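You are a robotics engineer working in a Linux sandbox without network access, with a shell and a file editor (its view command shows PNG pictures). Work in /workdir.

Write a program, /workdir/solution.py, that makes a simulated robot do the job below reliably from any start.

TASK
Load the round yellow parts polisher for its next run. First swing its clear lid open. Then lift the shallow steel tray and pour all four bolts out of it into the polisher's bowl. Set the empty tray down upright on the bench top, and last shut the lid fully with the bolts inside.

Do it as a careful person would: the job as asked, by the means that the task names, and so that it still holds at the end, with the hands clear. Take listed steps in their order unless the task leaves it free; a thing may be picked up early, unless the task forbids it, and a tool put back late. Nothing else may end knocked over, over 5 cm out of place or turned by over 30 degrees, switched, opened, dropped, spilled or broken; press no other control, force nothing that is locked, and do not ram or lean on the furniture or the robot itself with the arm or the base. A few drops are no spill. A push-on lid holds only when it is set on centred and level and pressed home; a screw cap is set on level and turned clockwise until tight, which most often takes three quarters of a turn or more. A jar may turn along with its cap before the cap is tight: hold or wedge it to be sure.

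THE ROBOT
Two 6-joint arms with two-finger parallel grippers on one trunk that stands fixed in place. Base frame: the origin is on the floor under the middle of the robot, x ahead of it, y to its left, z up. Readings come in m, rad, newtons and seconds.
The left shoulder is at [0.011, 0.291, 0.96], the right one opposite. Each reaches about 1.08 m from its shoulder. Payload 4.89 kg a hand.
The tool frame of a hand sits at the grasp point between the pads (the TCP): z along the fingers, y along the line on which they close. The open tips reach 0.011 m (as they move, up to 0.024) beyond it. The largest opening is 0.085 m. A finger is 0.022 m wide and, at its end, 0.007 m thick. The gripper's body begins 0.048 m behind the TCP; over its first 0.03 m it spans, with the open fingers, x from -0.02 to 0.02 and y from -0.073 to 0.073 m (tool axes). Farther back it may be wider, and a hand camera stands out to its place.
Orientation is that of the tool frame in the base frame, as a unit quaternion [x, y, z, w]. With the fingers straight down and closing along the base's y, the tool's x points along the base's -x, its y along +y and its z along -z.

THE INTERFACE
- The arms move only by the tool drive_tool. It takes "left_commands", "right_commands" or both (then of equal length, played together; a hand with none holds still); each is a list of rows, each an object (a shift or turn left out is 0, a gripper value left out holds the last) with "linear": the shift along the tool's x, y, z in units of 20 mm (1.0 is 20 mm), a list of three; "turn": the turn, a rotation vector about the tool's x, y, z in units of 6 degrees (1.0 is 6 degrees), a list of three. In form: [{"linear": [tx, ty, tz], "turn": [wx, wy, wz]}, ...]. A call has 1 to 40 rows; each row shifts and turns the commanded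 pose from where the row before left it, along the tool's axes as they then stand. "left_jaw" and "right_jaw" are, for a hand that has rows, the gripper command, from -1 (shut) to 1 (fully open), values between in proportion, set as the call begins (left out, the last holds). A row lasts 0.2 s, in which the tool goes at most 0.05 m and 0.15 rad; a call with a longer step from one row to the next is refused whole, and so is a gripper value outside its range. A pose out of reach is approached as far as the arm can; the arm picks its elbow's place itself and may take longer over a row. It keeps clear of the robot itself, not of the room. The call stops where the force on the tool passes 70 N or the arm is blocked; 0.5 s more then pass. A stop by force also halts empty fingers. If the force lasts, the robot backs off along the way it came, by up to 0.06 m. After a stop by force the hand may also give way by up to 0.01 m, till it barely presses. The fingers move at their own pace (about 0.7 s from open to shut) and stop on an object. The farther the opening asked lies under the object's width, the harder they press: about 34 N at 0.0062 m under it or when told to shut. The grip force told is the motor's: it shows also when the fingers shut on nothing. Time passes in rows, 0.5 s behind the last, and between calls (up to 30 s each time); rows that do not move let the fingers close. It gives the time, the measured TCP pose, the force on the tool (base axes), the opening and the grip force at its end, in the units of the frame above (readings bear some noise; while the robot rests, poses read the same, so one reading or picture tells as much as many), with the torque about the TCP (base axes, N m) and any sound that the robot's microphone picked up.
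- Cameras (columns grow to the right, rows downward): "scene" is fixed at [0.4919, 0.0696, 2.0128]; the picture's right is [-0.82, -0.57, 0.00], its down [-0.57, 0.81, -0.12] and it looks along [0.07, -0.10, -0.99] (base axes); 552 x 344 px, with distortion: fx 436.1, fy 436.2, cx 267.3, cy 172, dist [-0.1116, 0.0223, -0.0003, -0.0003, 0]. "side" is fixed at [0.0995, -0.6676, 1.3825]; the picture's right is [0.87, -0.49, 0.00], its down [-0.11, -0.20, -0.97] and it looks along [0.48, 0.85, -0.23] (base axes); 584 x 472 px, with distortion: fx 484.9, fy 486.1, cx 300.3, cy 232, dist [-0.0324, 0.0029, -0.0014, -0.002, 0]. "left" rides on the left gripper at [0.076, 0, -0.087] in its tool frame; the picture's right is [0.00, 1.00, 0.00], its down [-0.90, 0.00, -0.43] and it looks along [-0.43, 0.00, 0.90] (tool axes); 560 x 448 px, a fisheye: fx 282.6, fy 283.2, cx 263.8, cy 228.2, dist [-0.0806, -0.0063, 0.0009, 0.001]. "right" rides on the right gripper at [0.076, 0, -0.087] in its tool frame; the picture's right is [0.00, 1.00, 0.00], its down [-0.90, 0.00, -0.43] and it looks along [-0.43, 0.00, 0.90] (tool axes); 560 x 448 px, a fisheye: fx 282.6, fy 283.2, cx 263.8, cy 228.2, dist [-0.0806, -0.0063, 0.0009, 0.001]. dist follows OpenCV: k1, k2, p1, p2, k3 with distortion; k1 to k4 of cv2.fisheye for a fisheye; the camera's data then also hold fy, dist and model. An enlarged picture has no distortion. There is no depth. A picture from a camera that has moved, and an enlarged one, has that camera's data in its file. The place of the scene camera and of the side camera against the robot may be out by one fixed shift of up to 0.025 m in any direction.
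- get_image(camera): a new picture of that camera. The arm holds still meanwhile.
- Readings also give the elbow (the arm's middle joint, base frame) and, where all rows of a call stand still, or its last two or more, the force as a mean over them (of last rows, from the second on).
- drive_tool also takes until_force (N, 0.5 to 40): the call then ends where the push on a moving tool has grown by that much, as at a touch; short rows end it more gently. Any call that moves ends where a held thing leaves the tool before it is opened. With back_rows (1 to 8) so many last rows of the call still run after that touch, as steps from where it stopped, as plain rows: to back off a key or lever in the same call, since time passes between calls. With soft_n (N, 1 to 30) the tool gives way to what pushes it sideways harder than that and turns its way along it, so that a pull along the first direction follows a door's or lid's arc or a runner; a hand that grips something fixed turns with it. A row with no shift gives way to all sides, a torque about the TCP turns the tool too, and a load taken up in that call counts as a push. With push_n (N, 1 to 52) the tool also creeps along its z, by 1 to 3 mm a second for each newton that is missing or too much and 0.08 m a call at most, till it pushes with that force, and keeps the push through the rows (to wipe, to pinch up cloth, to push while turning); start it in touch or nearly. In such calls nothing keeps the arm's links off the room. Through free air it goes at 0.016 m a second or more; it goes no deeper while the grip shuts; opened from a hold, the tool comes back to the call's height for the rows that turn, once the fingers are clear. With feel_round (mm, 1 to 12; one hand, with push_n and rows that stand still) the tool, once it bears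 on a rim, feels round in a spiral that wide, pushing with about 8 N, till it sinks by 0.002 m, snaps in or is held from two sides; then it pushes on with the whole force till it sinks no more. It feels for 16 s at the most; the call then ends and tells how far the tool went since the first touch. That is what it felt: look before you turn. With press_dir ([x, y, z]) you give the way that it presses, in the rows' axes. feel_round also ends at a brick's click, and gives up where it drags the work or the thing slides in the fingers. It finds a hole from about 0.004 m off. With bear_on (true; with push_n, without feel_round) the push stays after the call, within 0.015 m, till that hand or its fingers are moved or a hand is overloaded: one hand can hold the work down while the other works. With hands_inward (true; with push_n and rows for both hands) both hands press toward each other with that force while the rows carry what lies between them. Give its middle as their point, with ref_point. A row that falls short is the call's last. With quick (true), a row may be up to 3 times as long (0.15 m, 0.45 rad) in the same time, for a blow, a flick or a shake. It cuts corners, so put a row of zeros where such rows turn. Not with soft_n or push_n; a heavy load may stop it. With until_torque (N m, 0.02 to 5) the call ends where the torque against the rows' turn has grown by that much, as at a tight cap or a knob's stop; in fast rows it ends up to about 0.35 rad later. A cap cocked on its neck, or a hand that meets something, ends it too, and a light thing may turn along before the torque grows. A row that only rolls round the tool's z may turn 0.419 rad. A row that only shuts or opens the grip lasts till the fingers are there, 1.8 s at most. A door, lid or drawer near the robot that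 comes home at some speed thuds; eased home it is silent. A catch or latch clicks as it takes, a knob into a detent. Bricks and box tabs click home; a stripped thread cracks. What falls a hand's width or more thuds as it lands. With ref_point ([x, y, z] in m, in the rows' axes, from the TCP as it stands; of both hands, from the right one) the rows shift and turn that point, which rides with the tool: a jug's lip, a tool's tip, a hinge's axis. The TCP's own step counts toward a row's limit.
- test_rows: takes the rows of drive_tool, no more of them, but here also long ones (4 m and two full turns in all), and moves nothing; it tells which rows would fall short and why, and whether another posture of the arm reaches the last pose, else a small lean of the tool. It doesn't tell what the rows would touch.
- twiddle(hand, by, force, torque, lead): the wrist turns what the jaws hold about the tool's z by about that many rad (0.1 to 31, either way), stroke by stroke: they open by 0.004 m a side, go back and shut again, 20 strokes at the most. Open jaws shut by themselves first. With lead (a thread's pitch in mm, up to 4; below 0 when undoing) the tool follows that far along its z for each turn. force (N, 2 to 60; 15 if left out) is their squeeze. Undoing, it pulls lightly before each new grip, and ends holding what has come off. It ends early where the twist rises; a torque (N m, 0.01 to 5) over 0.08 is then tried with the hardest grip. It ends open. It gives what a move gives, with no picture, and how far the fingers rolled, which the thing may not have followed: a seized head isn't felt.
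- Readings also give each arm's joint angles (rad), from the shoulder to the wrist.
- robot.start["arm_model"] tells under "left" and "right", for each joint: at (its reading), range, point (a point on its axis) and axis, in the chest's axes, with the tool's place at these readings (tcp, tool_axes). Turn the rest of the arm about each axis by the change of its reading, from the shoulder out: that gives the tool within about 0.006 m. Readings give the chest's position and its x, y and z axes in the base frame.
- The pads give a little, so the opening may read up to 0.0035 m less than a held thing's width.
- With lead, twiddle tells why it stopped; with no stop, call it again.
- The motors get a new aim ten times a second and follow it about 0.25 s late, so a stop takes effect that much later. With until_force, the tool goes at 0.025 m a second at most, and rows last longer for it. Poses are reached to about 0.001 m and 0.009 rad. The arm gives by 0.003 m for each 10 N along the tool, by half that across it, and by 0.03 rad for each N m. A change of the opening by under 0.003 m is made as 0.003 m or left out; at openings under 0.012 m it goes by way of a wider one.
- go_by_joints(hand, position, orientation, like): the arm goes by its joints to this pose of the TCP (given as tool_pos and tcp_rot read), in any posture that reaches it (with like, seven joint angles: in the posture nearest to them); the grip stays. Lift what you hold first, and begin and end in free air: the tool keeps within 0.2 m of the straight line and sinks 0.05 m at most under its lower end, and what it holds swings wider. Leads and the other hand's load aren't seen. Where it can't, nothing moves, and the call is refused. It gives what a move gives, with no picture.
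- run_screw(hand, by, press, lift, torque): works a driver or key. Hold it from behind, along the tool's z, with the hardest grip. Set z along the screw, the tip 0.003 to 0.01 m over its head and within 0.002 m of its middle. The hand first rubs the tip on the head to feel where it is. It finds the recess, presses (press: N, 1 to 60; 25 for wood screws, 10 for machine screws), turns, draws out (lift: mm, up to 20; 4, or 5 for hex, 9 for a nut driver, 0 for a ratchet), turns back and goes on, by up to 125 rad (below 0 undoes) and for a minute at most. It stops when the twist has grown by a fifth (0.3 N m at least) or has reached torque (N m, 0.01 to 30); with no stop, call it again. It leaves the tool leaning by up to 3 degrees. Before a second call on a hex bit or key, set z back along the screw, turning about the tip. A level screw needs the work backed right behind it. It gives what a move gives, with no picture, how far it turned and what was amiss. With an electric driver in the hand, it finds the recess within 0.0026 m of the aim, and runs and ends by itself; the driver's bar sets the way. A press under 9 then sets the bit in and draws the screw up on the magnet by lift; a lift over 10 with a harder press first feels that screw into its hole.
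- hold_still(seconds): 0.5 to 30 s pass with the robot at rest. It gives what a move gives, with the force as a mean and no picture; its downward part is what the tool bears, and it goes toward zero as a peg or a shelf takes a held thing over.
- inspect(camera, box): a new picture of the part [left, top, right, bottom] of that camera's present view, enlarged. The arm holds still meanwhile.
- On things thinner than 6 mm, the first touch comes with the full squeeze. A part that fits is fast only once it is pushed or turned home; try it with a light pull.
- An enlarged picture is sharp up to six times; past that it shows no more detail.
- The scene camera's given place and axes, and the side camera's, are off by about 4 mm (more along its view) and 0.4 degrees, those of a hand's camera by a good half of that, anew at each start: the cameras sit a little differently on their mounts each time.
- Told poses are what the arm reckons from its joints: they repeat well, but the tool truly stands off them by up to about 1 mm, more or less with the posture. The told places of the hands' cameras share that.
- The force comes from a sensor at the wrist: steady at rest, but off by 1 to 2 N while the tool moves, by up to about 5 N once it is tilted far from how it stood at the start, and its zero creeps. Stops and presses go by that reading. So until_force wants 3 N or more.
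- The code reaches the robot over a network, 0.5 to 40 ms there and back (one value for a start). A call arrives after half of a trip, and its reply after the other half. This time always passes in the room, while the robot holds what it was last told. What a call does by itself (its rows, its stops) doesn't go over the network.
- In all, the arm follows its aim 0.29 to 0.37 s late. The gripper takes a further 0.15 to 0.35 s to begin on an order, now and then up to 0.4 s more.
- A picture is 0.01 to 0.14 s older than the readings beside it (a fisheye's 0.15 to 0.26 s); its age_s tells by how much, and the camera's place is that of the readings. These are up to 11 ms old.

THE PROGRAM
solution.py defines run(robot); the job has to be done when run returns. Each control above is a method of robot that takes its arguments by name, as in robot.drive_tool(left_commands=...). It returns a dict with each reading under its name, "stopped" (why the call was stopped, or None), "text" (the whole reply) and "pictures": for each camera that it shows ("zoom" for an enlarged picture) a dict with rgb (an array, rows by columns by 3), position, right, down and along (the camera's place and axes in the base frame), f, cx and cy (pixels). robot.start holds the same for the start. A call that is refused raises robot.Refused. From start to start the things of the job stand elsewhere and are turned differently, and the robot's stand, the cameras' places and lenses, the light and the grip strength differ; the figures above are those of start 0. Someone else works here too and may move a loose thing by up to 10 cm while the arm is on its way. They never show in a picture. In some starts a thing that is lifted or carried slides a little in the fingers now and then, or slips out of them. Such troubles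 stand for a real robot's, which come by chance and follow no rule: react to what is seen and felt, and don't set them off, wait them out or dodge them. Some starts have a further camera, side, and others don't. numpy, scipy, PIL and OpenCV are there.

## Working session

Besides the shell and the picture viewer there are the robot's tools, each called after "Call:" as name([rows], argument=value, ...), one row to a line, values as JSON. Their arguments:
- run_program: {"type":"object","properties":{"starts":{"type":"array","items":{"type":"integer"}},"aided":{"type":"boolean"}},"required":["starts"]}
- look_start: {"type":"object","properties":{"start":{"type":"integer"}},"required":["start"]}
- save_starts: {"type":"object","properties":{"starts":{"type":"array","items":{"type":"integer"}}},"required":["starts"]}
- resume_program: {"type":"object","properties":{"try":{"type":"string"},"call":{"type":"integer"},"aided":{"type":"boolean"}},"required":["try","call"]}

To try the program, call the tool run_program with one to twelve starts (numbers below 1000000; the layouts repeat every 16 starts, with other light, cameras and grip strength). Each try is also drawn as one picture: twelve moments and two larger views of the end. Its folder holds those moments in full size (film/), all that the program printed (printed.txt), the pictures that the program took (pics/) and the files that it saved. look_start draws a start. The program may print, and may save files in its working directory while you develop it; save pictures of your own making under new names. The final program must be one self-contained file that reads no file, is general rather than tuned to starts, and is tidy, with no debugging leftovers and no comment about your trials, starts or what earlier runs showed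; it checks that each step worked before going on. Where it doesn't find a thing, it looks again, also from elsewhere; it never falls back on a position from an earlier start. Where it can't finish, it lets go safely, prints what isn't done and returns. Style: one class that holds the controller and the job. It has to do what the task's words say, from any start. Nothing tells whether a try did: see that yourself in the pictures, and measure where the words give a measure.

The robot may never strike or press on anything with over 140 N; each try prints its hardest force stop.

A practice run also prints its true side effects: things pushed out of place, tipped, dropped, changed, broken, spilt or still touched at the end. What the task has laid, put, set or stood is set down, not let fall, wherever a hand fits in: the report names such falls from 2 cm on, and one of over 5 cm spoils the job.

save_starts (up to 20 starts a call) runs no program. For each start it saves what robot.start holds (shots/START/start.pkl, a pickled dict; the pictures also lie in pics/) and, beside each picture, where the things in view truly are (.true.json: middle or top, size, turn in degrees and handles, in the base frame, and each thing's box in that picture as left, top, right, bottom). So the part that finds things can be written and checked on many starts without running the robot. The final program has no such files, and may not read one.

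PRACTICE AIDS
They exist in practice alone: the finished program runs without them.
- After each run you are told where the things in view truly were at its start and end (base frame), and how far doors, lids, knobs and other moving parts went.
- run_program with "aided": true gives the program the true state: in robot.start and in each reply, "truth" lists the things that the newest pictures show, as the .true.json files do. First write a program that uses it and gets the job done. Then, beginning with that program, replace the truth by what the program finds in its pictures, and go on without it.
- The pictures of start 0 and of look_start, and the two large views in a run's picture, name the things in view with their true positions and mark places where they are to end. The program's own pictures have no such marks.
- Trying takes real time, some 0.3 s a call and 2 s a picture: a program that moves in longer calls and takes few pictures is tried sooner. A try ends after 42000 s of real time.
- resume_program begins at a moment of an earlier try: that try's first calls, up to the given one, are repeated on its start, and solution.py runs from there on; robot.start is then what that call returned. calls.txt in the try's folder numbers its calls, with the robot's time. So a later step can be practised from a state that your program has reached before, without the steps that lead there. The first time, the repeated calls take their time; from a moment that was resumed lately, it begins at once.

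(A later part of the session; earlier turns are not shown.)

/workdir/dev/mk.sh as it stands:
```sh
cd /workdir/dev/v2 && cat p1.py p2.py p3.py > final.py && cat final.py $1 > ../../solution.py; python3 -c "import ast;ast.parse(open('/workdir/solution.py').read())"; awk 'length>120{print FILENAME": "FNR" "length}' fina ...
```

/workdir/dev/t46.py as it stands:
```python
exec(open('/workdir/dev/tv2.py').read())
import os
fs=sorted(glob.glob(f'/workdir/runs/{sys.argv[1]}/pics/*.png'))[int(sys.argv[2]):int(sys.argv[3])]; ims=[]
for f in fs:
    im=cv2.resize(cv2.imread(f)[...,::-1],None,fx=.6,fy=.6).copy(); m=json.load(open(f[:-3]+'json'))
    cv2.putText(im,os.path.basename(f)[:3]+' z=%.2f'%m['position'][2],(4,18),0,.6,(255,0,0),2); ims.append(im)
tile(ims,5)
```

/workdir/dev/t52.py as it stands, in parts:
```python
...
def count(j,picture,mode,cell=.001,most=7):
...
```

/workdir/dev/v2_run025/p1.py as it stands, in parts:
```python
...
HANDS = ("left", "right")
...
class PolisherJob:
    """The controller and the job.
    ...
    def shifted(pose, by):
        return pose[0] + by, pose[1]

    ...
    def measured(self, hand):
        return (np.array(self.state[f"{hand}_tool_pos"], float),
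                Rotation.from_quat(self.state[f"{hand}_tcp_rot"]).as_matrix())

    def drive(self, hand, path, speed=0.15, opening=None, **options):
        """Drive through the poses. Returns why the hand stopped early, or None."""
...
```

Call:
run_program(starts=[84,85,86,87,88,89,90,91,92,93,94,95])

```text
start 84: the program ran to its end; ended at 208 s after 75 calls; force stops 0; side effects: none; picture: runs/026_start84/film.png
truly, at the start (base frame, m): polisher lid middle [0.711, 0.03, 1.049], turned to -0.0 degrees (shut 0.0, open 95.0); steel parts tray middle [0.447, -0.076, 0.912], turned 155.0 degrees; polisher bowl top [0.72, 0.03, 0.984], turned -90.0 degrees; cover bolt middle [0.511, -0.081, 0.907], turned -115.0 degrees; cover bolt middle [0.49, -0.072, 0.907], turned -109.0 degrees; cover bolt middle [0.471, -0.063, 0.907], turned -115.0 degrees; cover bolt middle [0.45, -0.054, 0.907], turned -109.0 degrees; wash bench top top [0.625, 0.45, 0.9], turned -90.0 degrees
truly, at the end (base frame, m): polisher lid middle [0.711, 0.03, 1.049], turned to -0.0 degrees (shut 0.0, open 95.0); steel parts tray middle [0.475, -0.064, 0.912], turned 155.0 degrees; cover bolt middle [0.71, -0.023, 0.989], turned -157.0 degrees; cover bolt middle [0.684, 0.033, 0.987], turned -23.0 degrees; cover bolt middle [0.73, -0.042, 0.989], turned -161.0 degrees; cover bolt middle [0.702, 0.001, 0.989], turned -107.0 degrees; wash bench top top [0.625, 0.45, 0.9], turned -90.0 degrees
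truly, parts that move: polisher lid turns from 0 (shut) to 95 (open) degrees: -0 at the start, -0 to 93.7 on the way, -0 at the end; polisher switch turns from -12 (shut) to 12 (open) degrees: -12 at the start, -12 to -12 on the way, -12 at the end; polisher disc turns from 0 (shut) to 360 (open) degrees: -0 at the start, -0 to -0 on the way, 0 at the end; ultrasonic start key slides from 0 (shut) to 4 (open) mm: -0 at the start, -0 to -0 on the way, -0 at the end; eight millimetre o-rings drawer slides from 0 (shut) to 115 (open) mm: 0 at the start, 0 to 0 on the way, 0 at the end; eighteen millimetre o-rings drawer slides from 0 (shut) to 115 (open) mm: -0 at the start, -0 to -0 on the way, -0 at the end
Done.

start 85: the program ran to its end; ended at 211 s after 74 calls; force stops 0; side effects: none; picture: runs/026_start85/film.png
truly, at the start (base frame, m): polisher lid middle [0.711, -0.02, 1.049], turned to -0.0 degrees (shut 0.0, open 95.0); steel parts tray middle [0.477, 0.0, 0.912], turned 24.0 degrees; polisher bowl top [0.72, -0.02, 0.984], turned -90.0 degrees; cover bolt middle [0.431, -0.044, 0.907], turned 114.0 degrees; cover bolt middle [0.451, -0.035, 0.907], turned 120.0 degrees; cover bolt middle [0.471, -0.027, 0.907], turned 114.0 degrees; cover bolt middle [0.491, -0.018, 0.907], turned 120.0 degrees; wash bench top top [0.625, 0.4, 0.9], turned -90.0 degrees
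truly, at the end (base frame, m): polisher lid middle [0.711, -0.02, 1.049], turned to -0.0 degrees (shut 0.0, open 95.0); steel parts tray middle [0.474, 0.0, 0.912], turned 23.0 degrees; polisher bowl top [0.72, -0.02, 0.984], turned -90.0 degrees; cover bolt middle [0.682, -0.054, 0.987], turned -142.0 degrees; cover bolt middle [0.678, -0.029, 0.988], turned -93.0 degrees; cover bolt middle [0.648, -0.062, 0.988], turned -51.0 degrees; cover bolt middle [0.698, -0.016, 0.987], turned 98.0 degrees; wash bench top top [0.625, 0.4, 0.9], turned -90.0 degrees
truly, parts that move: polisher lid turns from 0 (shut) to 95 (open) degrees: -0 at the start, -0 to 92.7 on the way, -0 at the end; polisher switch turns from -12 (shut) to 12 (open) degrees: -12 at the start, -12 to -12 on the way, -12 at the end; polisher disc turns from 0 (shut) to 360 (open) degrees: -0 at the start, -0 to -0 on the way, -0 at the end; ultrasonic start key slides from 0 (shut) to 4 (open) mm: -0 at the start, -0 to -0 on the way, -0 at the end; eight millimetre o-rings drawer slides from 0 (shut) to 115 (open) mm: 0 at the start, 0 to 0 on the way, 0 at the end; eighteen millimetre o-rings drawer slides from 0 (shut) to 115 (open) mm: -0 at the start, -0 to -0 on the way, -0 at the end; twenty millimetre oil seals drawer slides from 0 (shut) to 115 (open) mm: 0 at the start, 0 to 0 on the way, 0 at the end
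Done.

start 86: the program ran to its end; ended at 204 s after 71 calls; force stops 0; side effects: none; picture: runs/026_start86/film.png
truly, at the start (base frame, m): polisher lid middle [0.761, 0.03, 1.049], turned to -0.0 degrees (shut 0.0, open 95.0); steel parts tray middle [0.529, -0.103, 0.912], turned -25.0 degrees; polisher bowl top [0.77, 0.03, 0.984], turned -90.0 degrees; cover bolt middle [0.465, -0.097, 0.907], turned 65.0 degrees; cover bolt middle [0.485, -0.107, 0.907], turned 71.0 degrees; cover bolt middle [0.505, -0.116, 0.907], turned 65.0 degrees; cover bolt middle [0.525, -0.126, 0.907], turned 71.0 degrees; wash bench top top [0.675, 0.45, 0.9], turned -90.0 degrees
truly, at the end (base frame, m): polisher lid middle [0.761, 0.03, 1.049], turned to -0.0 degrees (shut 0.0, open 95.0); steel parts tray middle [0.54, -0.098, 0.912], turned -25.0 degrees; polisher bowl top [0.77, 0.03, 0.984], turned -90.0 degrees; cover bolt middle [0.698, 0.034, 0.988], turned -109.0 degrees; cover bolt middle [0.708, -0.006, 0.988], turned -144.0 degrees; cover bolt middle [0.719, 0.04, 0.987], turned 38.0 degrees; cover bolt middle [0.755, -0.004, 0.988], turned 90.0 degrees; wash bench top top [0.675, 0.45, 0.9], turned -90.0 degrees
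truly, parts that move: polisher lid turns from 0 (shut) to 95 (open) degrees: -0 at the start, -0 to 92.6 on the way, -0 at the end; polisher switch turns from -12 (shut) to 12 (open) degrees: -12 at the start, -12 to -12 on the way, -12 at the end; polisher disc turns from 0 (shut) to 360 (open) degrees: -0 at the start, -0 to -0 on the way, 0 at the end; ultrasonic start key slides from 0 (shut) to 4 (open) mm: -0 at the start, -0 to -0 on the way, -0 at the end; eight millimetre o-rings drawer slides from 0 (shut) to 115 (open) mm: 0 at the start, 0 to 0 on the way, 0 at the end; eighteen millimetre o-rings drawer slides from 0 (shut) to 115 (open) mm: -0 at the start, -0 to -0 on the way, -0 at the end; twenty millimetre oil seals drawer slides from 0 (shut) to 115 (open) mm: 0 at the start, 0 to 0 on the way, 0 at the end
Done.

start 87: the program ran to its end; ended at 197 s after 76 calls; force stops 0; side effects: none; picture: runs/026_start87/film.png
truly, at the start (base frame, m): polisher lid middle [0.811, 0.08, 1.049], turned to -0.0 degrees (shut 0.0, open 95.0); steel parts tray middle [0.59, -0.067, 0.912], turned -94.0 degrees; polisher bowl top [0.82, 0.08, 0.984], turned -90.0 degrees; cover bolt middle [0.572, -0.006, 0.907], turned -4.0 degrees; cover bolt middle [0.571, -0.028, 0.907], turned 2.0 degrees; cover bolt middle [0.569, -0.05, 0.907], turned -4.0 degrees; cover bolt middle [0.568, -0.072, 0.907], turned 2.0 degrees; wash bench top top [0.725, 0.5, 0.9], turned -90.0 degrees
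truly, at the end (base frame, m): polisher lid middle [0.811, 0.08, 1.049], turned to -0.0 degrees (shut 0.0, open 95.0); steel parts tray middle [0.593, -0.068, 0.912], turned -94.0 degrees; polisher bowl top [0.82, 0.08, 0.984], turned -90.0 degrees; cover bolt middle [0.822, 0.06, 0.987], turned 17.0 degrees; cover bolt middle [0.822, 0.04, 0.991], turned -57.0 degrees; cover bolt middle [0.815, 0.066, 0.988], turned -164.0 degrees; cover bolt middle [0.83, 0.079, 0.991], turned 25.0 degrees; wash bench top top [0.725, 0.5, 0.9], turned -90.0 degrees
truly, parts that move: polisher lid turns from 0 (shut) to 95 (open) degrees: -0 at the start, -0 to 94.7 on the way, -0 at the end; polisher switch turns from -12 (shut) to 12 (open) degrees: -12 at the start, -12 to -12 on the way, -12 at the end; polisher disc turns from 0 (shut) to 360 (open) degrees: -0 at the start, -0 to -0 on the way, -0 at the end; ultrasonic start key slides from 0 (shut) to 4 (open) mm: -0 at the start, -0 to -0 on the way, -0 at the end; eight millimetre o-rings drawer slides from 0 (shut) to 115 (open) mm: 0 at the start, 0 to 0 on the way, 0 at the end; eighteen millimetre o-rings drawer slides from 0 (shut) to 115 (open) mm: -0 at the start, -0 to -0 on the way, -0 at the end; twenty millimetre oil seals drawer slides from 0 (shut) to 115 (open) mm: 0 at the start, 0 to 0 on the way, 0 at the end; ten millimetre sump rings drawer slides from 0 (shut) to 115 (open) mm: 0 at the start, 0 to 0 on the way, 0 at the end
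Done.

start 88: the program ran to its end; ended at 317 s after 132 calls; force stops 0; side effects: none; picture: runs/026_start88/film.png
truly, at the start (base frame, m): polisher lid middle [0.711, 0.03, 1.049], turned to -0.0 degrees (shut 0.0, open 95.0); steel parts tray middle [0.449, -0.037, 0.912], turned 129.0 degrees; polisher bowl top [0.72, 0.03, 0.984], turned -90.0 degrees; cover bolt middle [0.504, -0.07, 0.907], turned -141.0 degrees; cover bolt middle [0.49, -0.053, 0.907], turned -135.0 degrees; cover bolt middle [0.476, -0.036, 0.907], turned -141.0 degrees; cover bolt middle [0.462, -0.018, 0.907], turned -135.0 degrees; wash bench top top [0.625, 0.45, 0.9], turned -90.0 degrees
truly, at the end (base frame, m): polisher lid middle [0.711, 0.03, 1.049], turned to -0.0 degrees (shut 0.0, open 95.0); steel parts tray middle [0.488, -0.026, 0.912], turned 129.0 degrees; polisher bowl top [0.72, 0.03, 0.984], turned -90.0 degrees; cover bolt middle [0.713, 0.021, 0.991], turned -20.0 degrees; cover bolt middle [0.666, 0.052, 0.987], turned 57.0 degrees; cover bolt middle [0.701, 0.015, 0.989], turned 93.0 degrees; cover bolt middle [0.726, -0.016, 0.988], turned -117.0 degrees; wash bench top top [0.625, 0.45, 0.9], turned -90.0 degrees
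truly, parts that move: polisher lid turns from 0 (shut) to 95 (open) degrees: -0 at the start, -0 to 94.4 on the way, -0 at the end; polisher switch turns from -12 (shut) to 12 (open) degrees: -12 at the start, -12 to -12 on the way, -12 at the end; polisher disc turns from 0 (shut) to 360 (open) degrees: -0 at the start, -0 to -0 on the way, 0 at the end; ultrasonic start key slides from 0 (shut) to 4 (open) mm: -0 at the start, -0 to -0 on the way, -0 at the end; eight millimetre o-rings drawer slides from 0 (shut) to 115 (open) mm: 0 at the start, 0 to 0 on the way, 0 at the end; eighteen millimetre o-rings drawer slides from 0 (shut) to 115 (open) mm: -0 at the start, -0 to -0 on the way, -0 at the end
The tray is empty, but only 3 bolts can be told apart in the bowl; one may lie under the others.
Not done, or not seen to be done: pour all the bolts into the bowl.

start 89: the program ran to its end; ended at 202 s after 71 calls; force stops 0; side effects: none; picture: runs/026_start89/film.png
truly, at the start (base frame, m): polisher lid middle [0.761, 0.03, 1.049], turned to -0.0 degrees (shut 0.0, open 95.0); steel parts tray middle [0.495, -0.114, 0.912], turned 83.0 degrees; polisher bowl top [0.77, 0.03, 0.984], turned -90.0 degrees; cover bolt middle [0.51, -0.176, 0.907], turned 173.0 degrees; cover bolt middle [0.512, -0.154, 0.907], turned 179.0 degrees; cover bolt middle [0.515, -0.133, 0.907], turned 173.0 degrees; cover bolt middle [0.517, -0.111, 0.907], turned 179.0 degrees; wash bench top top [0.675, 0.45, 0.9], turned -90.0 degrees
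truly, at the end (base frame, m): polisher lid middle [0.761, 0.03, 1.049], turned to -0.0 degrees (shut 0.0, open 95.0); steel parts tray middle [0.527, -0.095, 0.912], turned 84.0 degrees; polisher bowl top [0.77, 0.03, 0.984], turned -90.0 degrees; cover bolt middle [0.758, 0.002, 0.992], turned -123.0 degrees; cover bolt middle [0.737, -0.003, 0.988], turned -19.0 degrees; cover bolt middle [0.721, -0.015, 0.989], turned 131.0 degrees; cover bolt middle [0.736, -0.013, 0.988], turned 158.0 degrees; wash bench top top [0.675, 0.45, 0.9], turned -90.0 degrees
truly, parts that move: polisher lid turns from 0 (shut) to 95 (open) degrees: -0 at the start, -0 to 94.2 on the way, -0 at the end; polisher switch turns from -12 (shut) to 12 (open) degrees: -12 at the start, -12 to -12 on the way, -12 at the end; polisher disc turns from 0 (shut) to 360 (open) degrees: -0 at the start, -0 to -0 on the way, -0 at the end; ultrasonic start key slides from 0 (shut) to 4 (open) mm: -0 at the start, -0 to -0 on the way, -0 at the end; eight millimetre o-rings drawer slides from 0 (shut) to 115 (open) mm: 0 at the start, 0 to 0 on the way, 0 at the end; eighteen millimetre o-rings drawer slides from 0 (shut) to 115 (open) mm: -0 at the start, -0 to -0 on the way, -0 at the end; twenty millimetre oil seals drawer slides from 0 (shut) to 115 (open) mm: 0 at the start, 0 to 0 on the way, 0 at the end; ten millimetre sump rings drawer slides from 0 (shut) to 115 (open) mm: 0 at the start, 0 to 0 on the way, 0 at the end
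Done.

start 90: the program ran to its end; ended at 208 s after 73 calls; force stops 0; side effects: none; picture: runs/026_start90/film.png
truly, at the start (base frame, m): polisher lid middle [0.811, 0.03, 1.049], turned to -0.0 degrees (shut 0.0, open 95.0); steel parts tray middle [0.536, -0.091, 0.912], turned 151.0 degrees; polisher bowl top [0.82, 0.03, 0.984], turned -90.0 degrees; cover bolt middle [0.599, -0.101, 0.907], turned -119.0 degrees; cover bolt middle [0.58, -0.09, 0.907], turned -113.0 degrees; cover bolt middle [0.561, -0.08, 0.907], turned -119.0 degrees; cover bolt middle [0.541, -0.069, 0.907], turned -113.0 degrees; wash bench top top [0.725, 0.45, 0.9], turned -90.0 degrees
truly, at the end (base frame, m): polisher lid middle [0.811, 0.03, 1.049], turned to -0.0 degrees (shut 0.0, open 95.0); steel parts tray middle [0.573, -0.071, 0.912], turned 152.0 degrees; polisher bowl top [0.82, 0.03, 0.984], turned -90.0 degrees; cover bolt middle [0.834, -0.043, 0.988], turned -105.0 degrees; cover bolt middle [0.84, 0.0, 0.987], turned -142.0 degrees; cover bolt middle [0.837, 0.041, 0.988], turned -26.0 degrees; cover bolt middle [0.832, 0.093, 0.988], turned 114.0 degrees; wash bench top top [0.725, 0.45, 0.9], turned -90.0 degrees
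truly, parts that move: polisher lid turns from 0 (shut) to 95 (open) degrees: -0 at the start, -0 to 94.2 on the way, -0 at the end; polisher switch turns from -12 (shut) to 12 (open) degrees: -12 at the start, -12 to -12 on the way, -12 at the end; polisher disc turns from 0 (shut) to 360 (open) degrees: -0 at the start, -0 to -0 on the way, -0 at the end; ultrasonic start key slides from 0 (shut) to 4 (open) mm: -0 at the start, -0 to -0 on the way, -0 at the end; eight millimetre o-rings drawer slides from 0 (shut) to 115 (open) mm: 0 at the start, 0 to 0 on the way, 0 at the end; eighteen millimetre o-rings drawer slides from 0 (shut) to 115 (open) mm: -0 at the start, -0 to -0 on the way, -0 at the end
Done.

start 91: the program ran to its end; ended at 201 s after 71 calls; force stops 0; side effects: none; picture: runs/026_start91/film.png
truly, at the start (base frame, m): polisher lid middle [0.761, 0.08, 1.049], turned to -0.0 degrees (shut 0.0, open 95.0); steel parts tray middle [0.536, 0.098, 0.912], turned 175.0 degrees; polisher bowl top [0.77, 0.08, 0.984], turned -90.0 degrees; cover bolt middle [0.598, 0.115, 0.907], turned -95.0 degrees; cover bolt middle [0.576, 0.116, 0.907], turned -89.0 degrees; cover bolt middle [0.554, 0.118, 0.907], turned -95.0 degrees; cover bolt middle [0.532, 0.12, 0.907], turned -89.0 degrees; wash bench top top [0.675, 0.5, 0.9], turned -90.0 degrees
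truly, at the end (base frame, m): polisher lid middle [0.761, 0.08, 1.049], turned to -0.0 degrees (shut 0.0, open 95.0); steel parts tray middle [0.536, 0.099, 0.912], turned 175.0 degrees; polisher bowl top [0.77, 0.08, 0.984], turned -90.0 degrees; cover bolt middle [0.767, 0.108, 0.988], turned 41.0 degrees; cover bolt middle [0.792, 0.148, 0.988], turned 92.0 degrees; cover bolt middle [0.754, 0.086, 0.988], turned -148.0 degrees; cover bolt middle [0.733, 0.117, 0.988], turned -160.0 degrees; wash bench top top [0.675, 0.5, 0.9], turned -90.0 degrees
truly, parts that move: polisher lid turns from 0 (shut) to 95 (open) degrees: -0 at the start, -0 to 94 on the way, -0 at the end; polisher switch turns from -12 (shut) to 12 (open) degrees: -12 at the start, -12 to -12 on the way, -12 at the end; polisher disc turns from 0 (shut) to 360 (open) degrees: -0 at the start, -0 to -0 on the way, -0 at the end; ultrasonic start key slides from 0 (shut) to 4 (open) mm: -0 at the start, -0 to -0 on the way, -0 at the end; eight millimetre o-rings drawer slides from 0 (shut) to 115 (open) mm: 0 at the start, 0 to 0 on the way, 0 at the end; eighteen millimetre o-rings drawer slides from 0 (shut) to 115 (open) mm: -0 at the start, -0 to -0 on the way, -0 at the end; twenty millimetre oil seals drawer slides from 0 (shut) to 115 (open) mm: 0 at the start, 0 to 0 on the way, 0 at the end
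Done.

start 92: the program ran to its end; ended at 406 s after 176 calls; force stops 0; side effects: parts tray was dropped, not set down; picture: runs/026_start92/film.png
truly, at the start (base frame, m): polisher lid middle [0.761, 0.08, 1.049], turned to -0.0 degrees (shut 0.0, open 95.0); steel parts tray middle [0.506, -0.094, 0.912], turned 9.0 degrees; polisher bowl top [0.77, 0.08, 0.984], turned -90.0 degrees; cover bolt middle [0.45, -0.126, 0.907], turned 100.0 degrees; cover bolt middle [0.472, -0.122, 0.907], turned 106.0 degrees; cover bolt middle [0.494, -0.118, 0.907], turned 100.0 degrees; cover bolt middle [0.516, -0.115, 0.907], turned 106.0 degrees; wash bench top top [0.675, 0.5, 0.9], turned -90.0 degrees
truly, at the end (base frame, m): polisher lid middle [0.761, 0.08, 1.049], turned to -0.0 degrees (shut 0.0, open 95.0); steel parts tray middle [0.536, -0.074, 0.912], turned 10.0 degrees; polisher bowl top [0.77, 0.08, 0.984], turned -90.0 degrees; cover bolt middle [0.744, 0.08, 0.99], turned -69.0 degrees; cover bolt middle [0.437, -0.073, 0.903], turned -83.0 degrees; cover bolt middle [0.754, 0.1, 0.988], turned -142.0 degrees; cover bolt middle [0.758, 0.091, 0.991], turned -85.0 degrees; wash bench top top [0.675, 0.5, 0.9], turned -90.0 degrees
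truly, parts that move: polisher lid turns from 0 (shut) to 95 (open) degrees: -0 at the start, -0 to 93.1 on the way, -0 at the end; polisher switch turns from -12 (shut) to 12 (open) degrees: -12 at the start, -12 to -12 on the way, -12 at the end; polisher disc turns from 0 (shut) to 360 (open) degrees: -0 at the start, -0 to -0 on the way, -0 at the end; ultrasonic start key slides from 0 (shut) to 4 (open) mm: -0 at the start, -0 to -0 on the way, -0 at the end; eight millimetre o-rings drawer slides from 0 (shut) to 115 (open) mm: 0 at the start, 0 to 0 on the way, 0 at the end; eighteen millimetre o-rings drawer slides from 0 (shut) to 115 (open) mm: -0 at the start, -0 to -0 on the way, -0 at the end; twenty millimetre oil seals drawer slides from 0 (shut) to 115 (open) mm: 0 at the start, 0 to 0 on the way, 0 at the end; ten millimetre sump rings drawer slides from 0 (shut) to 115 (open) mm: 0 at the start, 0 to 0 on the way, 0 at the end
The tray slipped out of the fingers.
The tray isn't empty yet; taking it anew.
The tray slipped out of the fingers.
The tray isn't empty yet; taking it anew.
The tray is empty, but only 3 bolts can be told apart in the bowl; one may lie under the others.
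Not done, or not seen to be done: pour all the bolts into the bowl.

start 93: the program ran to its end; ended at 192 s after 69 calls; force stops 0; side effects: none; picture: runs/026_start93/film.png
truly, at the start (base frame, m): polisher lid middle [0.761, 0.03, 1.049], turned to -0.0 degrees (shut 0.0, open 95.0); steel parts tray middle [0.518, -0.108, 0.912], turned 23.0 degrees; polisher bowl top [0.77, 0.03, 0.984], turned -90.0 degrees; cover bolt middle [0.472, -0.152, 0.907], turned 113.0 degrees; cover bolt middle [0.492, -0.143, 0.907], turned 119.0 degrees; cover bolt middle [0.512, -0.135, 0.907], turned 113.0 degrees; cover bolt middle [0.532, -0.126, 0.907], turned 119.0 degrees; wash bench top top [0.675, 0.45, 0.9], turned -90.0 degrees
truly, at the end (base frame, m): polisher lid middle [0.761, 0.03, 1.049], turned to -0.0 degrees (shut 0.0, open 95.0); steel parts tray middle [0.553, -0.09, 0.912], turned 23.0 degrees; polisher bowl top [0.77, 0.03, 0.984], turned -90.0 degrees; cover bolt middle [0.781, -0.046, 0.988], turned 169.0 degrees; cover bolt middle [0.729, 0.013, 0.987], turned -133.0 degrees; cover bolt middle [0.738, 0.037, 0.988], turned -43.0 degrees; cover bolt middle [0.761, 0.047, 0.988], turned -156.0 degrees; wash bench top top [0.675, 0.45, 0.9], turned -90.0 degrees
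truly, parts that move: polisher lid turns from 0 (shut) to 95 (open) degrees: -0 at the start, -0 to 93.6 on the way, -0 at the end; polisher switch turns from -12 (shut) to 12 (open) degrees: -12 at the start, -12 to -12 on the way, -12 at the end; polisher disc turns from 0 (shut) to 360 (open) degrees: -0 at the start, -0 to -0 on the way, -0 at the end; ultrasonic start key slides from 0 (shut) to 4 (open) mm: -0 at the start, -0 to -0 on the way, -0 at the end; eight millimetre o-rings drawer slides from 0 (shut) to 115 (open) mm: 0 at the start, 0 to 0 on the way, 0 at the end; eighteen millimetre o-rings drawer slides from 0 (shut) to 115 (open) mm: -0 at the start, -0 to -0 on the way, -0 at the end; twenty millimetre oil seals drawer slides from 0 (shut) to 115 (open) mm: 0 at the start, 0 to 0 on the way, 0 at the end; ten millimetre sump rings drawer slides from 0 (shut) to 115 (open) mm: 0 at the start, 0 to 0 on the way, 0 at the end
Done.

start 94: the program ran to its end; ended at 195 s after 69 calls; force stops 0; side effects: none; picture: runs/026_start94/film.png
truly, at the start (base frame, m): polisher lid middle [0.711, 0.08, 1.049], turned to -0.0 degrees (shut 0.0, open 95.0); steel parts tray middle [0.489, -0.024, 0.912], turned -159.0 degrees; polisher bowl top [0.72, 0.08, 0.984], turned -90.0 degrees; cover bolt middle [0.537, 0.018, 0.907], turned -69.0 degrees; cover bolt middle [0.517, 0.01, 0.907], turned -63.0 degrees; cover bolt middle [0.496, 0.002, 0.907], turned -69.0 degrees; cover bolt middle [0.475, -0.006, 0.907], turned -63.0 degrees; wash bench top top [0.625, 0.5, 0.9], turned -90.0 degrees
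truly, at the end (base frame, m): polisher lid middle [0.711, 0.08, 1.049], turned to -0.0 degrees (shut 0.0, open 95.0); steel parts tray middle [0.485, -0.022, 0.912], turned -159.0 degrees; polisher bowl top [0.72, 0.08, 0.984], turned -90.0 degrees; cover bolt middle [0.673, 0.115, 0.988], turned 159.0 degrees; cover bolt middle [0.687, 0.052, 0.988], turned -19.0 degrees; cover bolt middle [0.741, 0.091, 0.987], turned 150.0 degrees; cover bolt middle [0.74, 0.038, 0.988], turned 159.0 degrees; wash bench top top [0.625, 0.5, 0.9], turned -90.0 degrees
truly, parts that move: polisher lid turns from 0 (shut) to 95 (open) degrees: -0 at the start, -0 to 94.2 on the way, -0 at the end; polisher switch turns from -12 (shut) to 12 (open) degrees: -12 at the start, -12 to -12 on the way, -12 at the end; polisher disc turns from 0 (shut) to 360 (open) degrees: -0 at the start, -0 to -0 on the way, 0 at the end; ultrasonic start key slides from 0 (shut) to 4 (open) mm: -0 at the start, -0 to -0 on the way, -0 at the end; eight millimetre o-rings drawer slides from 0 (shut) to 115 (open) mm: 0 at the start, 0 to 0 on the way, 0 at the end; eighteen millimetre o-rings drawer slides from 0 (shut) to 115 (open) mm: -0 at the start, -0 to -0 on the way, -0 at the end; twenty millimetre oil seals drawer slides from 0 (shut) to 115 (open) mm: 0 at the start, 0 to 0 on the way, 0 at the end; ten millimetre sump rings drawer slides from 0 (shut) to 115 (open) mm: 0 at the start, 0 to 0 on the way, 0 at the end
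Done.

start 95: the program ran to its end; ended at 248 s after 95 calls; force stops 0; side effects: none; picture: runs/026_start95/film.png
truly, at the start (base frame, m): polisher lid middle [0.711, 0.08, 1.049], turned to -0.0 degrees (shut 0.0, open 95.0); steel parts tray middle [0.46, -0.033, 0.912], turned 152.0 degrees; polisher bowl top [0.72, 0.08, 0.984], turned -90.0 degrees; cover bolt middle [0.523, -0.042, 0.907], turned -118.0 degrees; cover bolt middle [0.504, -0.031, 0.907], turned -112.0 degrees; cover bolt middle [0.484, -0.021, 0.907], turned -118.0 degrees; cover bolt middle [0.465, -0.011, 0.907], turned -112.0 degrees; wash bench top top [0.625, 0.5, 0.9], turned -90.0 degrees
truly, at the end (base frame, m): polisher lid middle [0.711, 0.08, 1.049], turned to -0.0 degrees (shut 0.0, open 95.0); steel parts tray middle [0.476, -0.023, 0.912], turned 152.0 degrees; polisher bowl top [0.72, 0.08, 0.984], turned -90.0 degrees; cover bolt middle [0.738, 0.041, 0.987], turned -140.0 degrees; cover bolt middle [0.69, 0.043, 0.988], turned -113.0 degrees; cover bolt middle [0.688, 0.062, 0.989], turned -134.0 degrees; cover bolt middle [0.659, 0.108, 0.988], turned -87.0 degrees; wash bench top top [0.625, 0.5, 0.9], turned -90.0 degrees
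truly, parts that move: polisher lid turns from 0 (shut) to 95 (open) degrees: -0 at the start, -0 to 94.3 on the way, -0 at the end; polisher switch turns from -12 (shut) to 12 (open) degrees: -12 at the start, -12 to -12 on the way, -12 at the end; polisher disc turns from 0 (shut) to 360 (open) degrees: -0 at the start, -0 to -0 on the way, 0 at the end; ultrasonic start key slides from 0 (shut) to 4 (open) mm: -0 at the start, -0 to -0 on the way, -0 at the end; eight millimetre o-rings drawer slides from 0 (shut) to 115 (open) mm: 0 at the start, 0 to 0 on the way, 0 at the end; eighteen millimetre o-rings drawer slides from 0 (shut) to 115 (open) mm: -0 at the start, -0 to -0 on the way, -0 at the end
The tray slipped out of the fingers.
The tray isn't empty yet; taking it anew.
Done.
```

```bash
cd /workdir && sed -n 26,112p runs/026_start92/calls.txt | awk '{printf "%s:%s%s ",$1,$2,substr($4,1,1)}'; echo; python3 dev/t47.py 026_start92; python3 dev/t50.py 026_start92 026_start95 025_start20391; python3 dev/t46.py 026_start92 7 27
```

```text
26:73.9d 27:77.3d 28:78.1d 29:79.2h 30:81.4d 31:82.4h 32:82.4g 33:83.9d 34:84.9h 35:89.4d 36:91.8d 37:93.2d 38:94.5d 39:103.1d 40:103.9d 41:105.0h 42:105.0g 43:114.7d 44:115.5d 45:116.5h 46:116.5g 47:118.9d 48:119.9h 49:120.0g 50:122.1d 51:125.6d 52:126.4d 53:127.4h 54:129.9d 55:130.9h 56:130.9g 57:132.5d 58:133.6h 59:137.5d 60:139.8d 61:141.2d 62:142.4d 63:151.0d 64:152.1d 65:153.1h 66:153.1g 67:162.8d 68:163.6d 69:164.6h 70:164.7g 71:167.0d 72:168.0h 73:168.0g 74:170.2d 75:173.6d 76:174.4d 77:175.4h 78:177.9d 79:178.9h 80:178.9g 81:180.4d 82:181.4h 83:186.9d 84:190.2d 85:191.2h 86:191.3g 87:199.8d 88:206.8d 89:207.9h 90:207.9g 91:216.9d 92:217.9h 93:217.9g 94:223.6d 95:224.6h 96:224.6g 97:228.0d 98:229.5d 99:230.7d 100:239.3d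 101:240.3h 102:240.4g 103:245.7d 104:246.7h 105:246.7g 106:248.1d 107:249.1h 108:249.1g 109:250.5d 110:251.5h 111:251.6g 112:255.9d 
026_start92 
    grip@82 (1, 40.0) long 
    grip@131 (1, 40.0) long 
    grip@179 (1, 40.0) long | t191 tilt1 h16 [ 2. -1.] p1 0.79 | t208 tilt124 h19 [10. -2.] p1 0.75 | t218 tilt0 h6 [4. 1.] p-1 0.77 | t225 tilt0 h-0 [3. 1.] p-2 0.76 
    grip@283 (1, 40.0) long | t295 tilt1 h16 [ 3. -2.] p0 0.76 | t312 tilt125 h19 [-0. -0.] p-1 0.75 | t322 tilt1 h6 [10.  1.] p-0 0.76 | t329 tilt1 h-0 [ 6. -0.] p-2 0.75
026_start92
  lift 4.5s rel [-26.3 -17.4] gripdir [ 0.2 -1. ] -> moved to grip 2.9 along fingers 3.1 turned -3
  lift 3.9s rel [-22.8 -19.7] gripdir [ 0.1 -1. ] -> moved to grip -0.1 along fingers -0.3 turned -0
026_start95
  lift 2.0s rel [-26.2 -11.5] gripdir [0.5 0.9] -> moved to grip 1.4 along fingers -0.1 turned 2
025_start20391
```

View /workdir/pics/m.png

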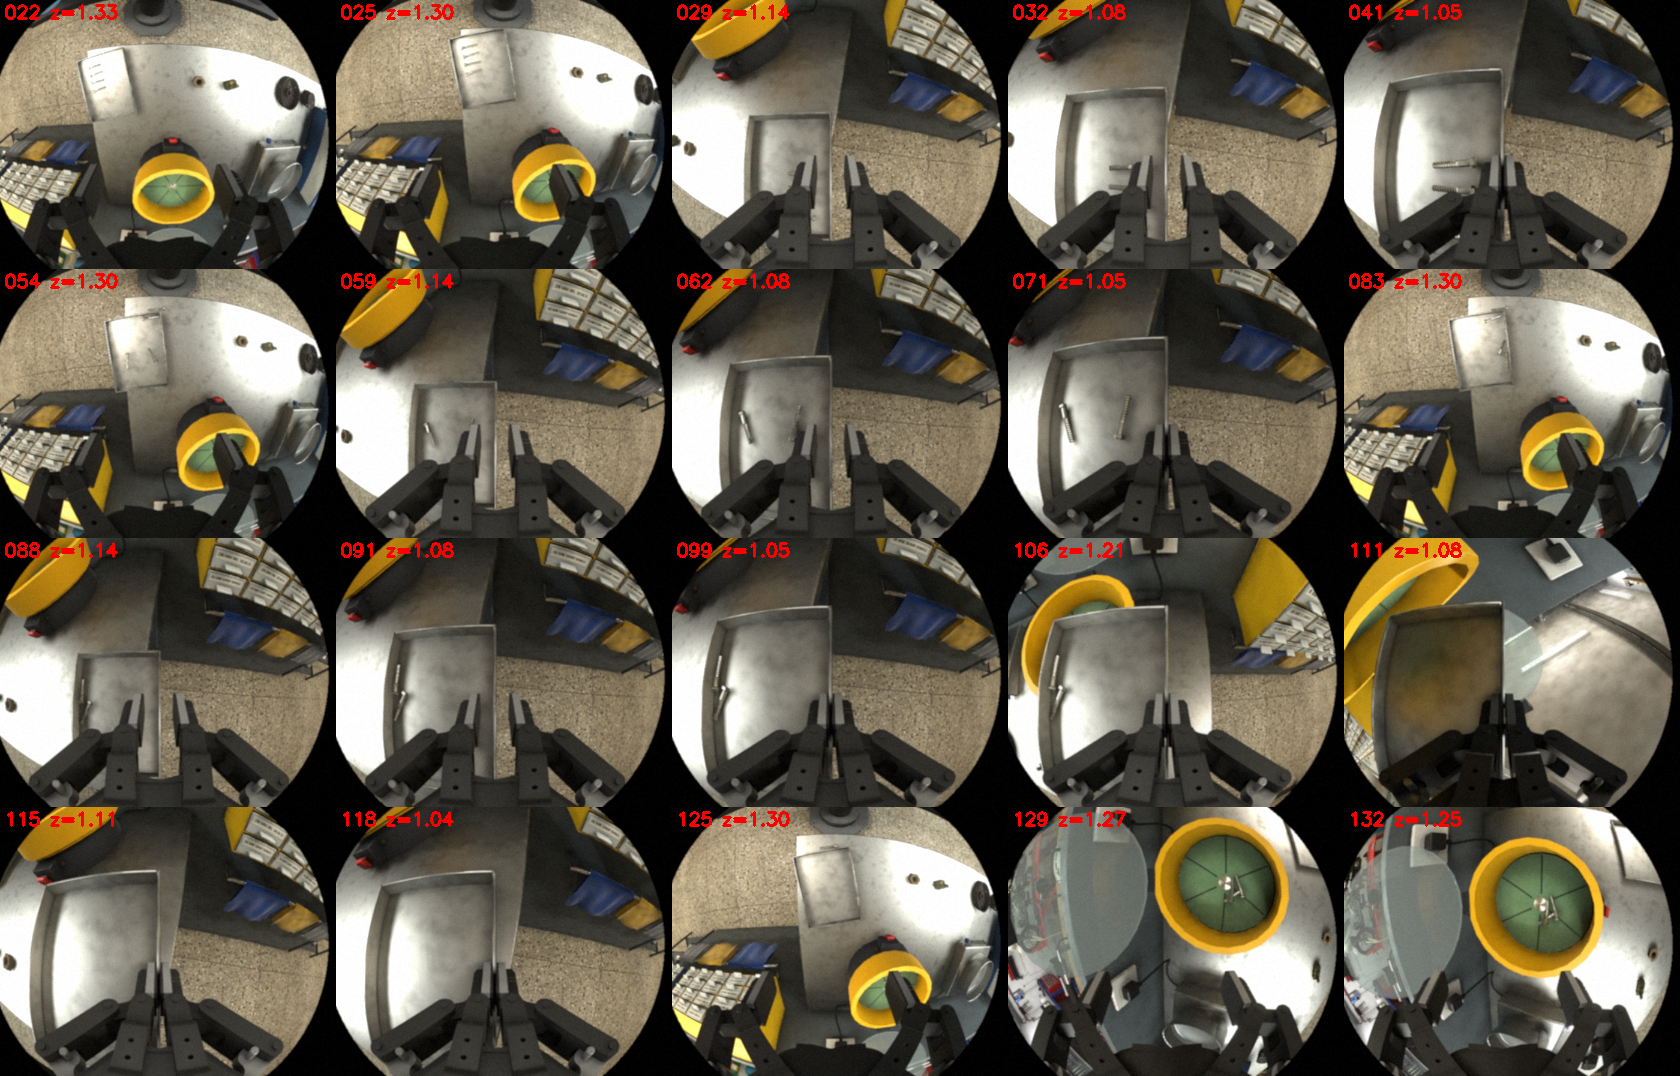

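```bash
cd /workdir && python3 - <<'EOF'
import glob,re,collections
R=collections.defaultdict(list)
for d in sorted(glob.glob('runs/01[5-9]_*')+glob.glob('runs/02[02-9]_*')):
    t=open(d+'/printed.txt').read(); s=int(d.split('start')[1])
    sl=t.count('slipped out'); pb=t.count("isn't empty yet")-sl
    R[s%16].append(f"{s}"+('!'*sl)+('~'*max(pb,0)))
for k in sorted(R): print(k,' '.join(R[k]))
EOF
ls runs | grep -E "start(12|28|44|60|76)$" | tr '\n' ' '
```

```text
0 48 64 80
1 33! 49 65 81
2 50 131074! 66 82~
3 51! 67 83
4 52!~ 68 3108 84
5 37 37 37 53 77765 69 15013! 85
6 38 54 70~~~ 42422 86
7 39 39 39 55 1207 20391! 71! 88887 20391! 71 87
8 40 56 72~ 160008 88
9 41 57 480009 57~ 73 271833 89
10 42 58 74 333338 90
11 27!~ 43! 59! 900011!! 75! 404043 91
12 44 60 250012 76~~ 555564! 555564~~ 92!!
13 45 61 654333 77 707069 707069 93
14 46 62 78 812350~ 94
15 47 63 79 987663 95!
008_start12 013_start28 016_start44 019_start60 023_start76 
```

```bash
cd /workdir && python3 dev/t47.py 023_start76 025_start555564 019_start60 020_start250012 016_start44 | cut -c1-220; for r in 023_start76 025_start555564 019_start60 024_start555564 026_start92; do echo $r $(awk '$4=="hold_still"{h=$2;n=NR} NR==n+1 && $4=="drive_tool" && $2-h>3.5 && $2-h<6.5 && $2>78 && $2<95 {printf "%s:%.1f ",$1,$2-h}' runs/$r/calls.txt); done
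```

```text
023_start76 
    grip@78 (1, 40.0) long | t90 tilt1 h16 [ 1. -5.] p-1 0.81 | t97 tilt2 h6 [  2. -14.] p-3 0.81 | t104 tilt3 h1 [  0. -12.] p-3 0.80 
    grip@152 (1, 40.0) long | t164 tilt0 h16 [ 1. -7.] p-2 0.82 | t171 tilt2 h7 [ 3. -8.] p-2 0.83 | t178 tilt2 h0 [ 1. -6.] p-2 0.80 
    grip@225 (-1, 40.0) long | t238 tilt1 h17 [ 2. -2.] p-0 0.79 | t254 tilt125 h20 [ 2. -1.] p1 0.76 | t265 tilt2 h7 [  3. -12.] p-2 0.77 | t271 tilt2 h1 [  0. -10.] p-3 0.73
025_start555564 
    grip@78 (1, 40.0) long | t90 tilt1 h17 [ 1. -6.] p-2 0.83 | t98 tilt2 h7 [ 3. -7.] p-1 0.81 | t104 tilt1 h1 [ 2. -4.] p-0 0.80 
    grip@146 (1, 40.0) long | t158 tilt2 h17 [  2. -10.] p-2 0.84 | t165 tilt2 h7 [  5. -11.] p-1 0.82 | t172 tilt1 h1 [ 2. -8.] p-1 0.80 
    grip@215 (-1, 40.0) long | t228 tilt1 h16 [ 1. -0.] p-1 0.80 | t245 tilt126 h20 [6. 1.] p1 0.75 | t255 tilt1 h6 [ 6. -1.] p-1 0.78 | t261 tilt1 h-0 [ 5. -0.] p-1 0.73
019_start60 
    grip@78 (1, 40.0) long | t90 tilt0 h16 [-1.  2.] p-0 0.81 | t107 tilt125 h18 [-1.  3.] p-1 0.80 | t117 tilt1 h6 [ 1. -1.] p0 0.80 | t124 tilt1 h-0 [1. 0.] p-0 0.78
020_start250012 
    grip@79 (1, 40.0) long | t91 tilt0 h17 [ 2. -1.] p-0 0.81 | t108 tilt125 h18 [10.  2.] p-1 0.77 | t118 tilt3 h6 [20. -5.] p-3 0.80 | t126 tilt3 h0 [18. -4.] p-3 0.79
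016_start44 
    grip@79 (1, 40.0) long | t92 tilt1 h17 [ 1. -1.] p1 0.80 | t108 tilt125 h19 [1. 2.] p1 0.81 | t120 tilt1 h0 [ 1. -1.] p1 0.80
023_start76 32:5.4
025_start555564 32:5.5
019_start60 32:4.7
024_start555564 32:4.6
026_start92 35:4.5
```

```bash
cd /workdir && cat > dev/v2/y.py <<'EOF'


def run(robot):
    np.set_printoptions(precision=3, suppress=True, linewidth=200)
    s = dict(robot.start)
    j = PolisherJob.__new__(PolisherJob)
    j.robot, j.state = robot, s
    j.aim = {h: j.measured(h) for h in HANDS}
    for k in range(8):
        r = j.drive("left", [j.shifted(j.aim["left"], np.array([0.002, 0.009, 0.021]))], speed=0.04)
        t = j.state
        print(k, t["clock"], t["left_tool_pos"], t["left_force"], t["left_moment"], t["left_opening"],
              t["left_grasp_force"], np.array(t["left_joint angles"]), (r or "")[:90])
        robot.get_image(camera="left")
        if r:
            break
EOF
sh dev/mk.sh y.py
```

```text
1061 final.py
```

Call:
resume_program(try="026_start92", call=34)

```text
start 92: the program ran to its end; ended at 93 s after 12 calls; force stops 0; side effects: cover bolt on the floor; cover bolt on the floor; cover bolt on the floor; cover bolt on the floor; parts tray was dropped, not set down; picture: runs/027_start92/film.png
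truly, at the start (base frame, m): polisher lid middle [0.761, 0.08, 1.049], turned to -0.0 degrees (shut 0.0, open 95.0); steel parts tray middle [0.506, -0.094, 0.912], turned 9.0 degrees; polisher bowl top [0.77, 0.08, 0.984], turned -90.0 degrees; cover bolt middle [0.45, -0.126, 0.907], turned 100.0 degrees; cover bolt middle [0.472, -0.122, 0.907], turned 106.0 degrees; cover bolt middle [0.494, -0.118, 0.907], turned 100.0 degrees; cover bolt middle [0.516, -0.115, 0.907], turned 106.0 degrees; wash bench top top [0.675, 0.5, 0.9], turned -90.0 degrees
truly, at the end (base frame, m): polisher lid middle [0.883, 0.08, 1.172], turned to 93.1 degrees (shut 0.0, open 95.0); steel parts tray middle [0.534, -0.223, 0.533], turned -13.0 degrees; polisher bowl top [0.77, 0.08, 0.984], turned -90.0 degrees; cover bolt middle [0.513, -0.438, 0.191], turned 101.0 degrees; cover bolt middle [0.545, -0.462, 0.181], turned 93.0 degrees; cover bolt middle [0.578, -0.234, 0.43], turned 128.0 degrees; cover bolt middle [0.621, -0.466, 0.416], turned -72.0 degrees; wash bench top top [0.675, 0.5, 0.9], turned -90.0 degrees; polisher switch middle [0.653, 0.08, 0.929], turned to -12.0 degrees (shut -12.0, open 12.0); dull axle nut middle [0.5, 0.145, 0.908], turned -90.0 degrees; polisher disc middle [0.77, 0.08, 0.981], turned to -0.0 degrees (shut 0.0, open 360.0); disc polisher middle [0.774, 0.08, 0.973], turned -90.0 degrees; gummed jet block middle [0.5, 0.235, 0.922], turned -70.0 degrees; eighteen millimetre o-rings drawer middle [0.868, -0.284, 1.046], slid to -0.0 (shut 0.0, open 0.115); eight millimetre o-rings drawer middle [0.868, -0.284, 1.108], slid to 0.0 (shut 0.0, open 0.115); twenty millimetre oil seals drawer middle [0.868, -0.284, 0.984], slid to 0.0 (shut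 0.0, open 0.115)
truly, parts that move: polisher lid turns from 0 (shut) to 95 (open) degrees: -0 at the start, -0 to 93.1 on the way, 93.1 at the end; polisher switch turns from -12 (shut) to 12 (open) degrees: -12 at the start, -12 to -12 on the way, -12 at the end; polisher disc turns from 0 (shut) to 360 (open) degrees: -0 at the start, -0 to -0 on the way, -0 at the end; ultrasonic start key slides from 0 (shut) to 4 (open) mm: -0 at the start, -0 to -0 on the way, -0 at the end; eight millimetre o-rings drawer slides from 0 (shut) to 115 (open) mm: 0 at the start, 0 to 0 on the way, 0 at the end; eighteen millimetre o-rings drawer slides from 0 (shut) to 115 (open) mm: -0 at the start, -0 to -0 on the way, -0 at the end; twenty millimetre oil seals drawer slides from 0 (shut) to 115 (open) mm: 0 at the start, 0 to 0 on the way, 0 at the end; ten millimetre sump rings drawer slides from 0 (shut) to 115 (open) mm: 0 at the start, 0 to 0 on the way, 0 at the end
0 86.2 [0.5095, -0.1502, 0.9624] [0.1, -0.3, -3.0] [-0.15, -0.09, -0.04] 0.0032 33.2 [ 0.909  0.565  0.     1.56   2.496  2.176 -2.168] 
1 87.4 [0.5108, -0.1414, 0.9842] [0.1, 0.2, -2.8] [-0.2, -0.06, -0.09] 0.0032 33.5 [ 0.899  0.527  0.     1.564  2.466  2.173 -2.178] 
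2 88.7 [0.513, -0.1329, 1.0043] [0.5, 0.1, -2.8] [-0.18, -0.03, -0.08] 0.0032 33.7 [ 0.888  0.49   0.     1.564  2.438  2.169 -2.192] 
3 90.0 [0.5151, -0.1234, 1.0259] [0.6, -0.6, -3.4] [-0.1, -0.08, -0.02] 0.0032 33.0 [ 0.876  0.454  0.     1.562  2.407  2.164 -2.204] 
4 91.2 [0.5174, -0.1147, 1.0465] [0.8, -0.2, -3.5] [-0.14, -0.05, -0.05] 0.0032 33.5 [ 0.864  0.421  0.     1.557  2.375  2.161 -2.218] 
5 92.6 [0.5187, -0.106, 1.0678] [0.1, -0.5, -0.7] [0.06, -0.12, -0.04] 0.0 31.0 [ 0.853  0.387  0.     1.546  2.335  2.159 -2.231] stopped in row 3 (left hand): the held thing left the tool; the commanded pose is now the
```

```bash
cd /workdir && cp dev/v2_run025/solution.py solution.py && ls runs/027_start92/pics/*.png | xargs -n1 basename | tr '\n' ' '; python3 - <<'EOF'
import glob,cv2,numpy as np
fs=sorted(glob.glob('/workdir/runs/027_start92/pics/*left.png'))[-6:]
ims=[cv2.resize(cv2.imread(f)[60:400,20:400],None,fx=.85,fy=.85) for f in fs]
cv2.imwrite('/workdir/pics/m.png',np.vstack([np.hstack(ims[:3]),np.hstack(ims[3:])]))
EOF
```

```text
047_left.png 049_left.png 051_left.png 054_left.png 056_left.png 058_left.png 
```

View /workdir/pics/m.png

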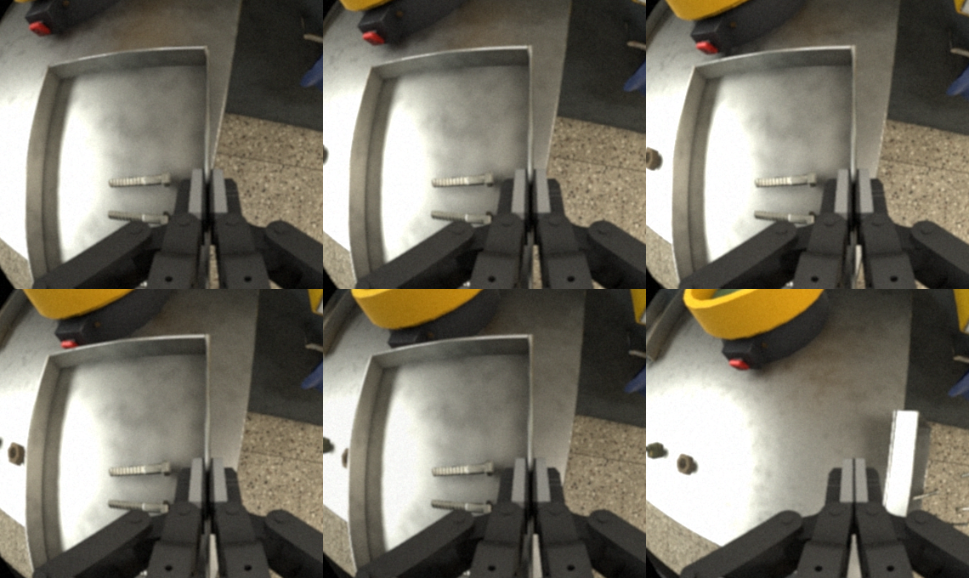

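```bash
cd /workdir && printf 'def run(robot):\n    robot.hold_still(seconds=1.0)\n' > solution.py
```

```text
(no output)
```

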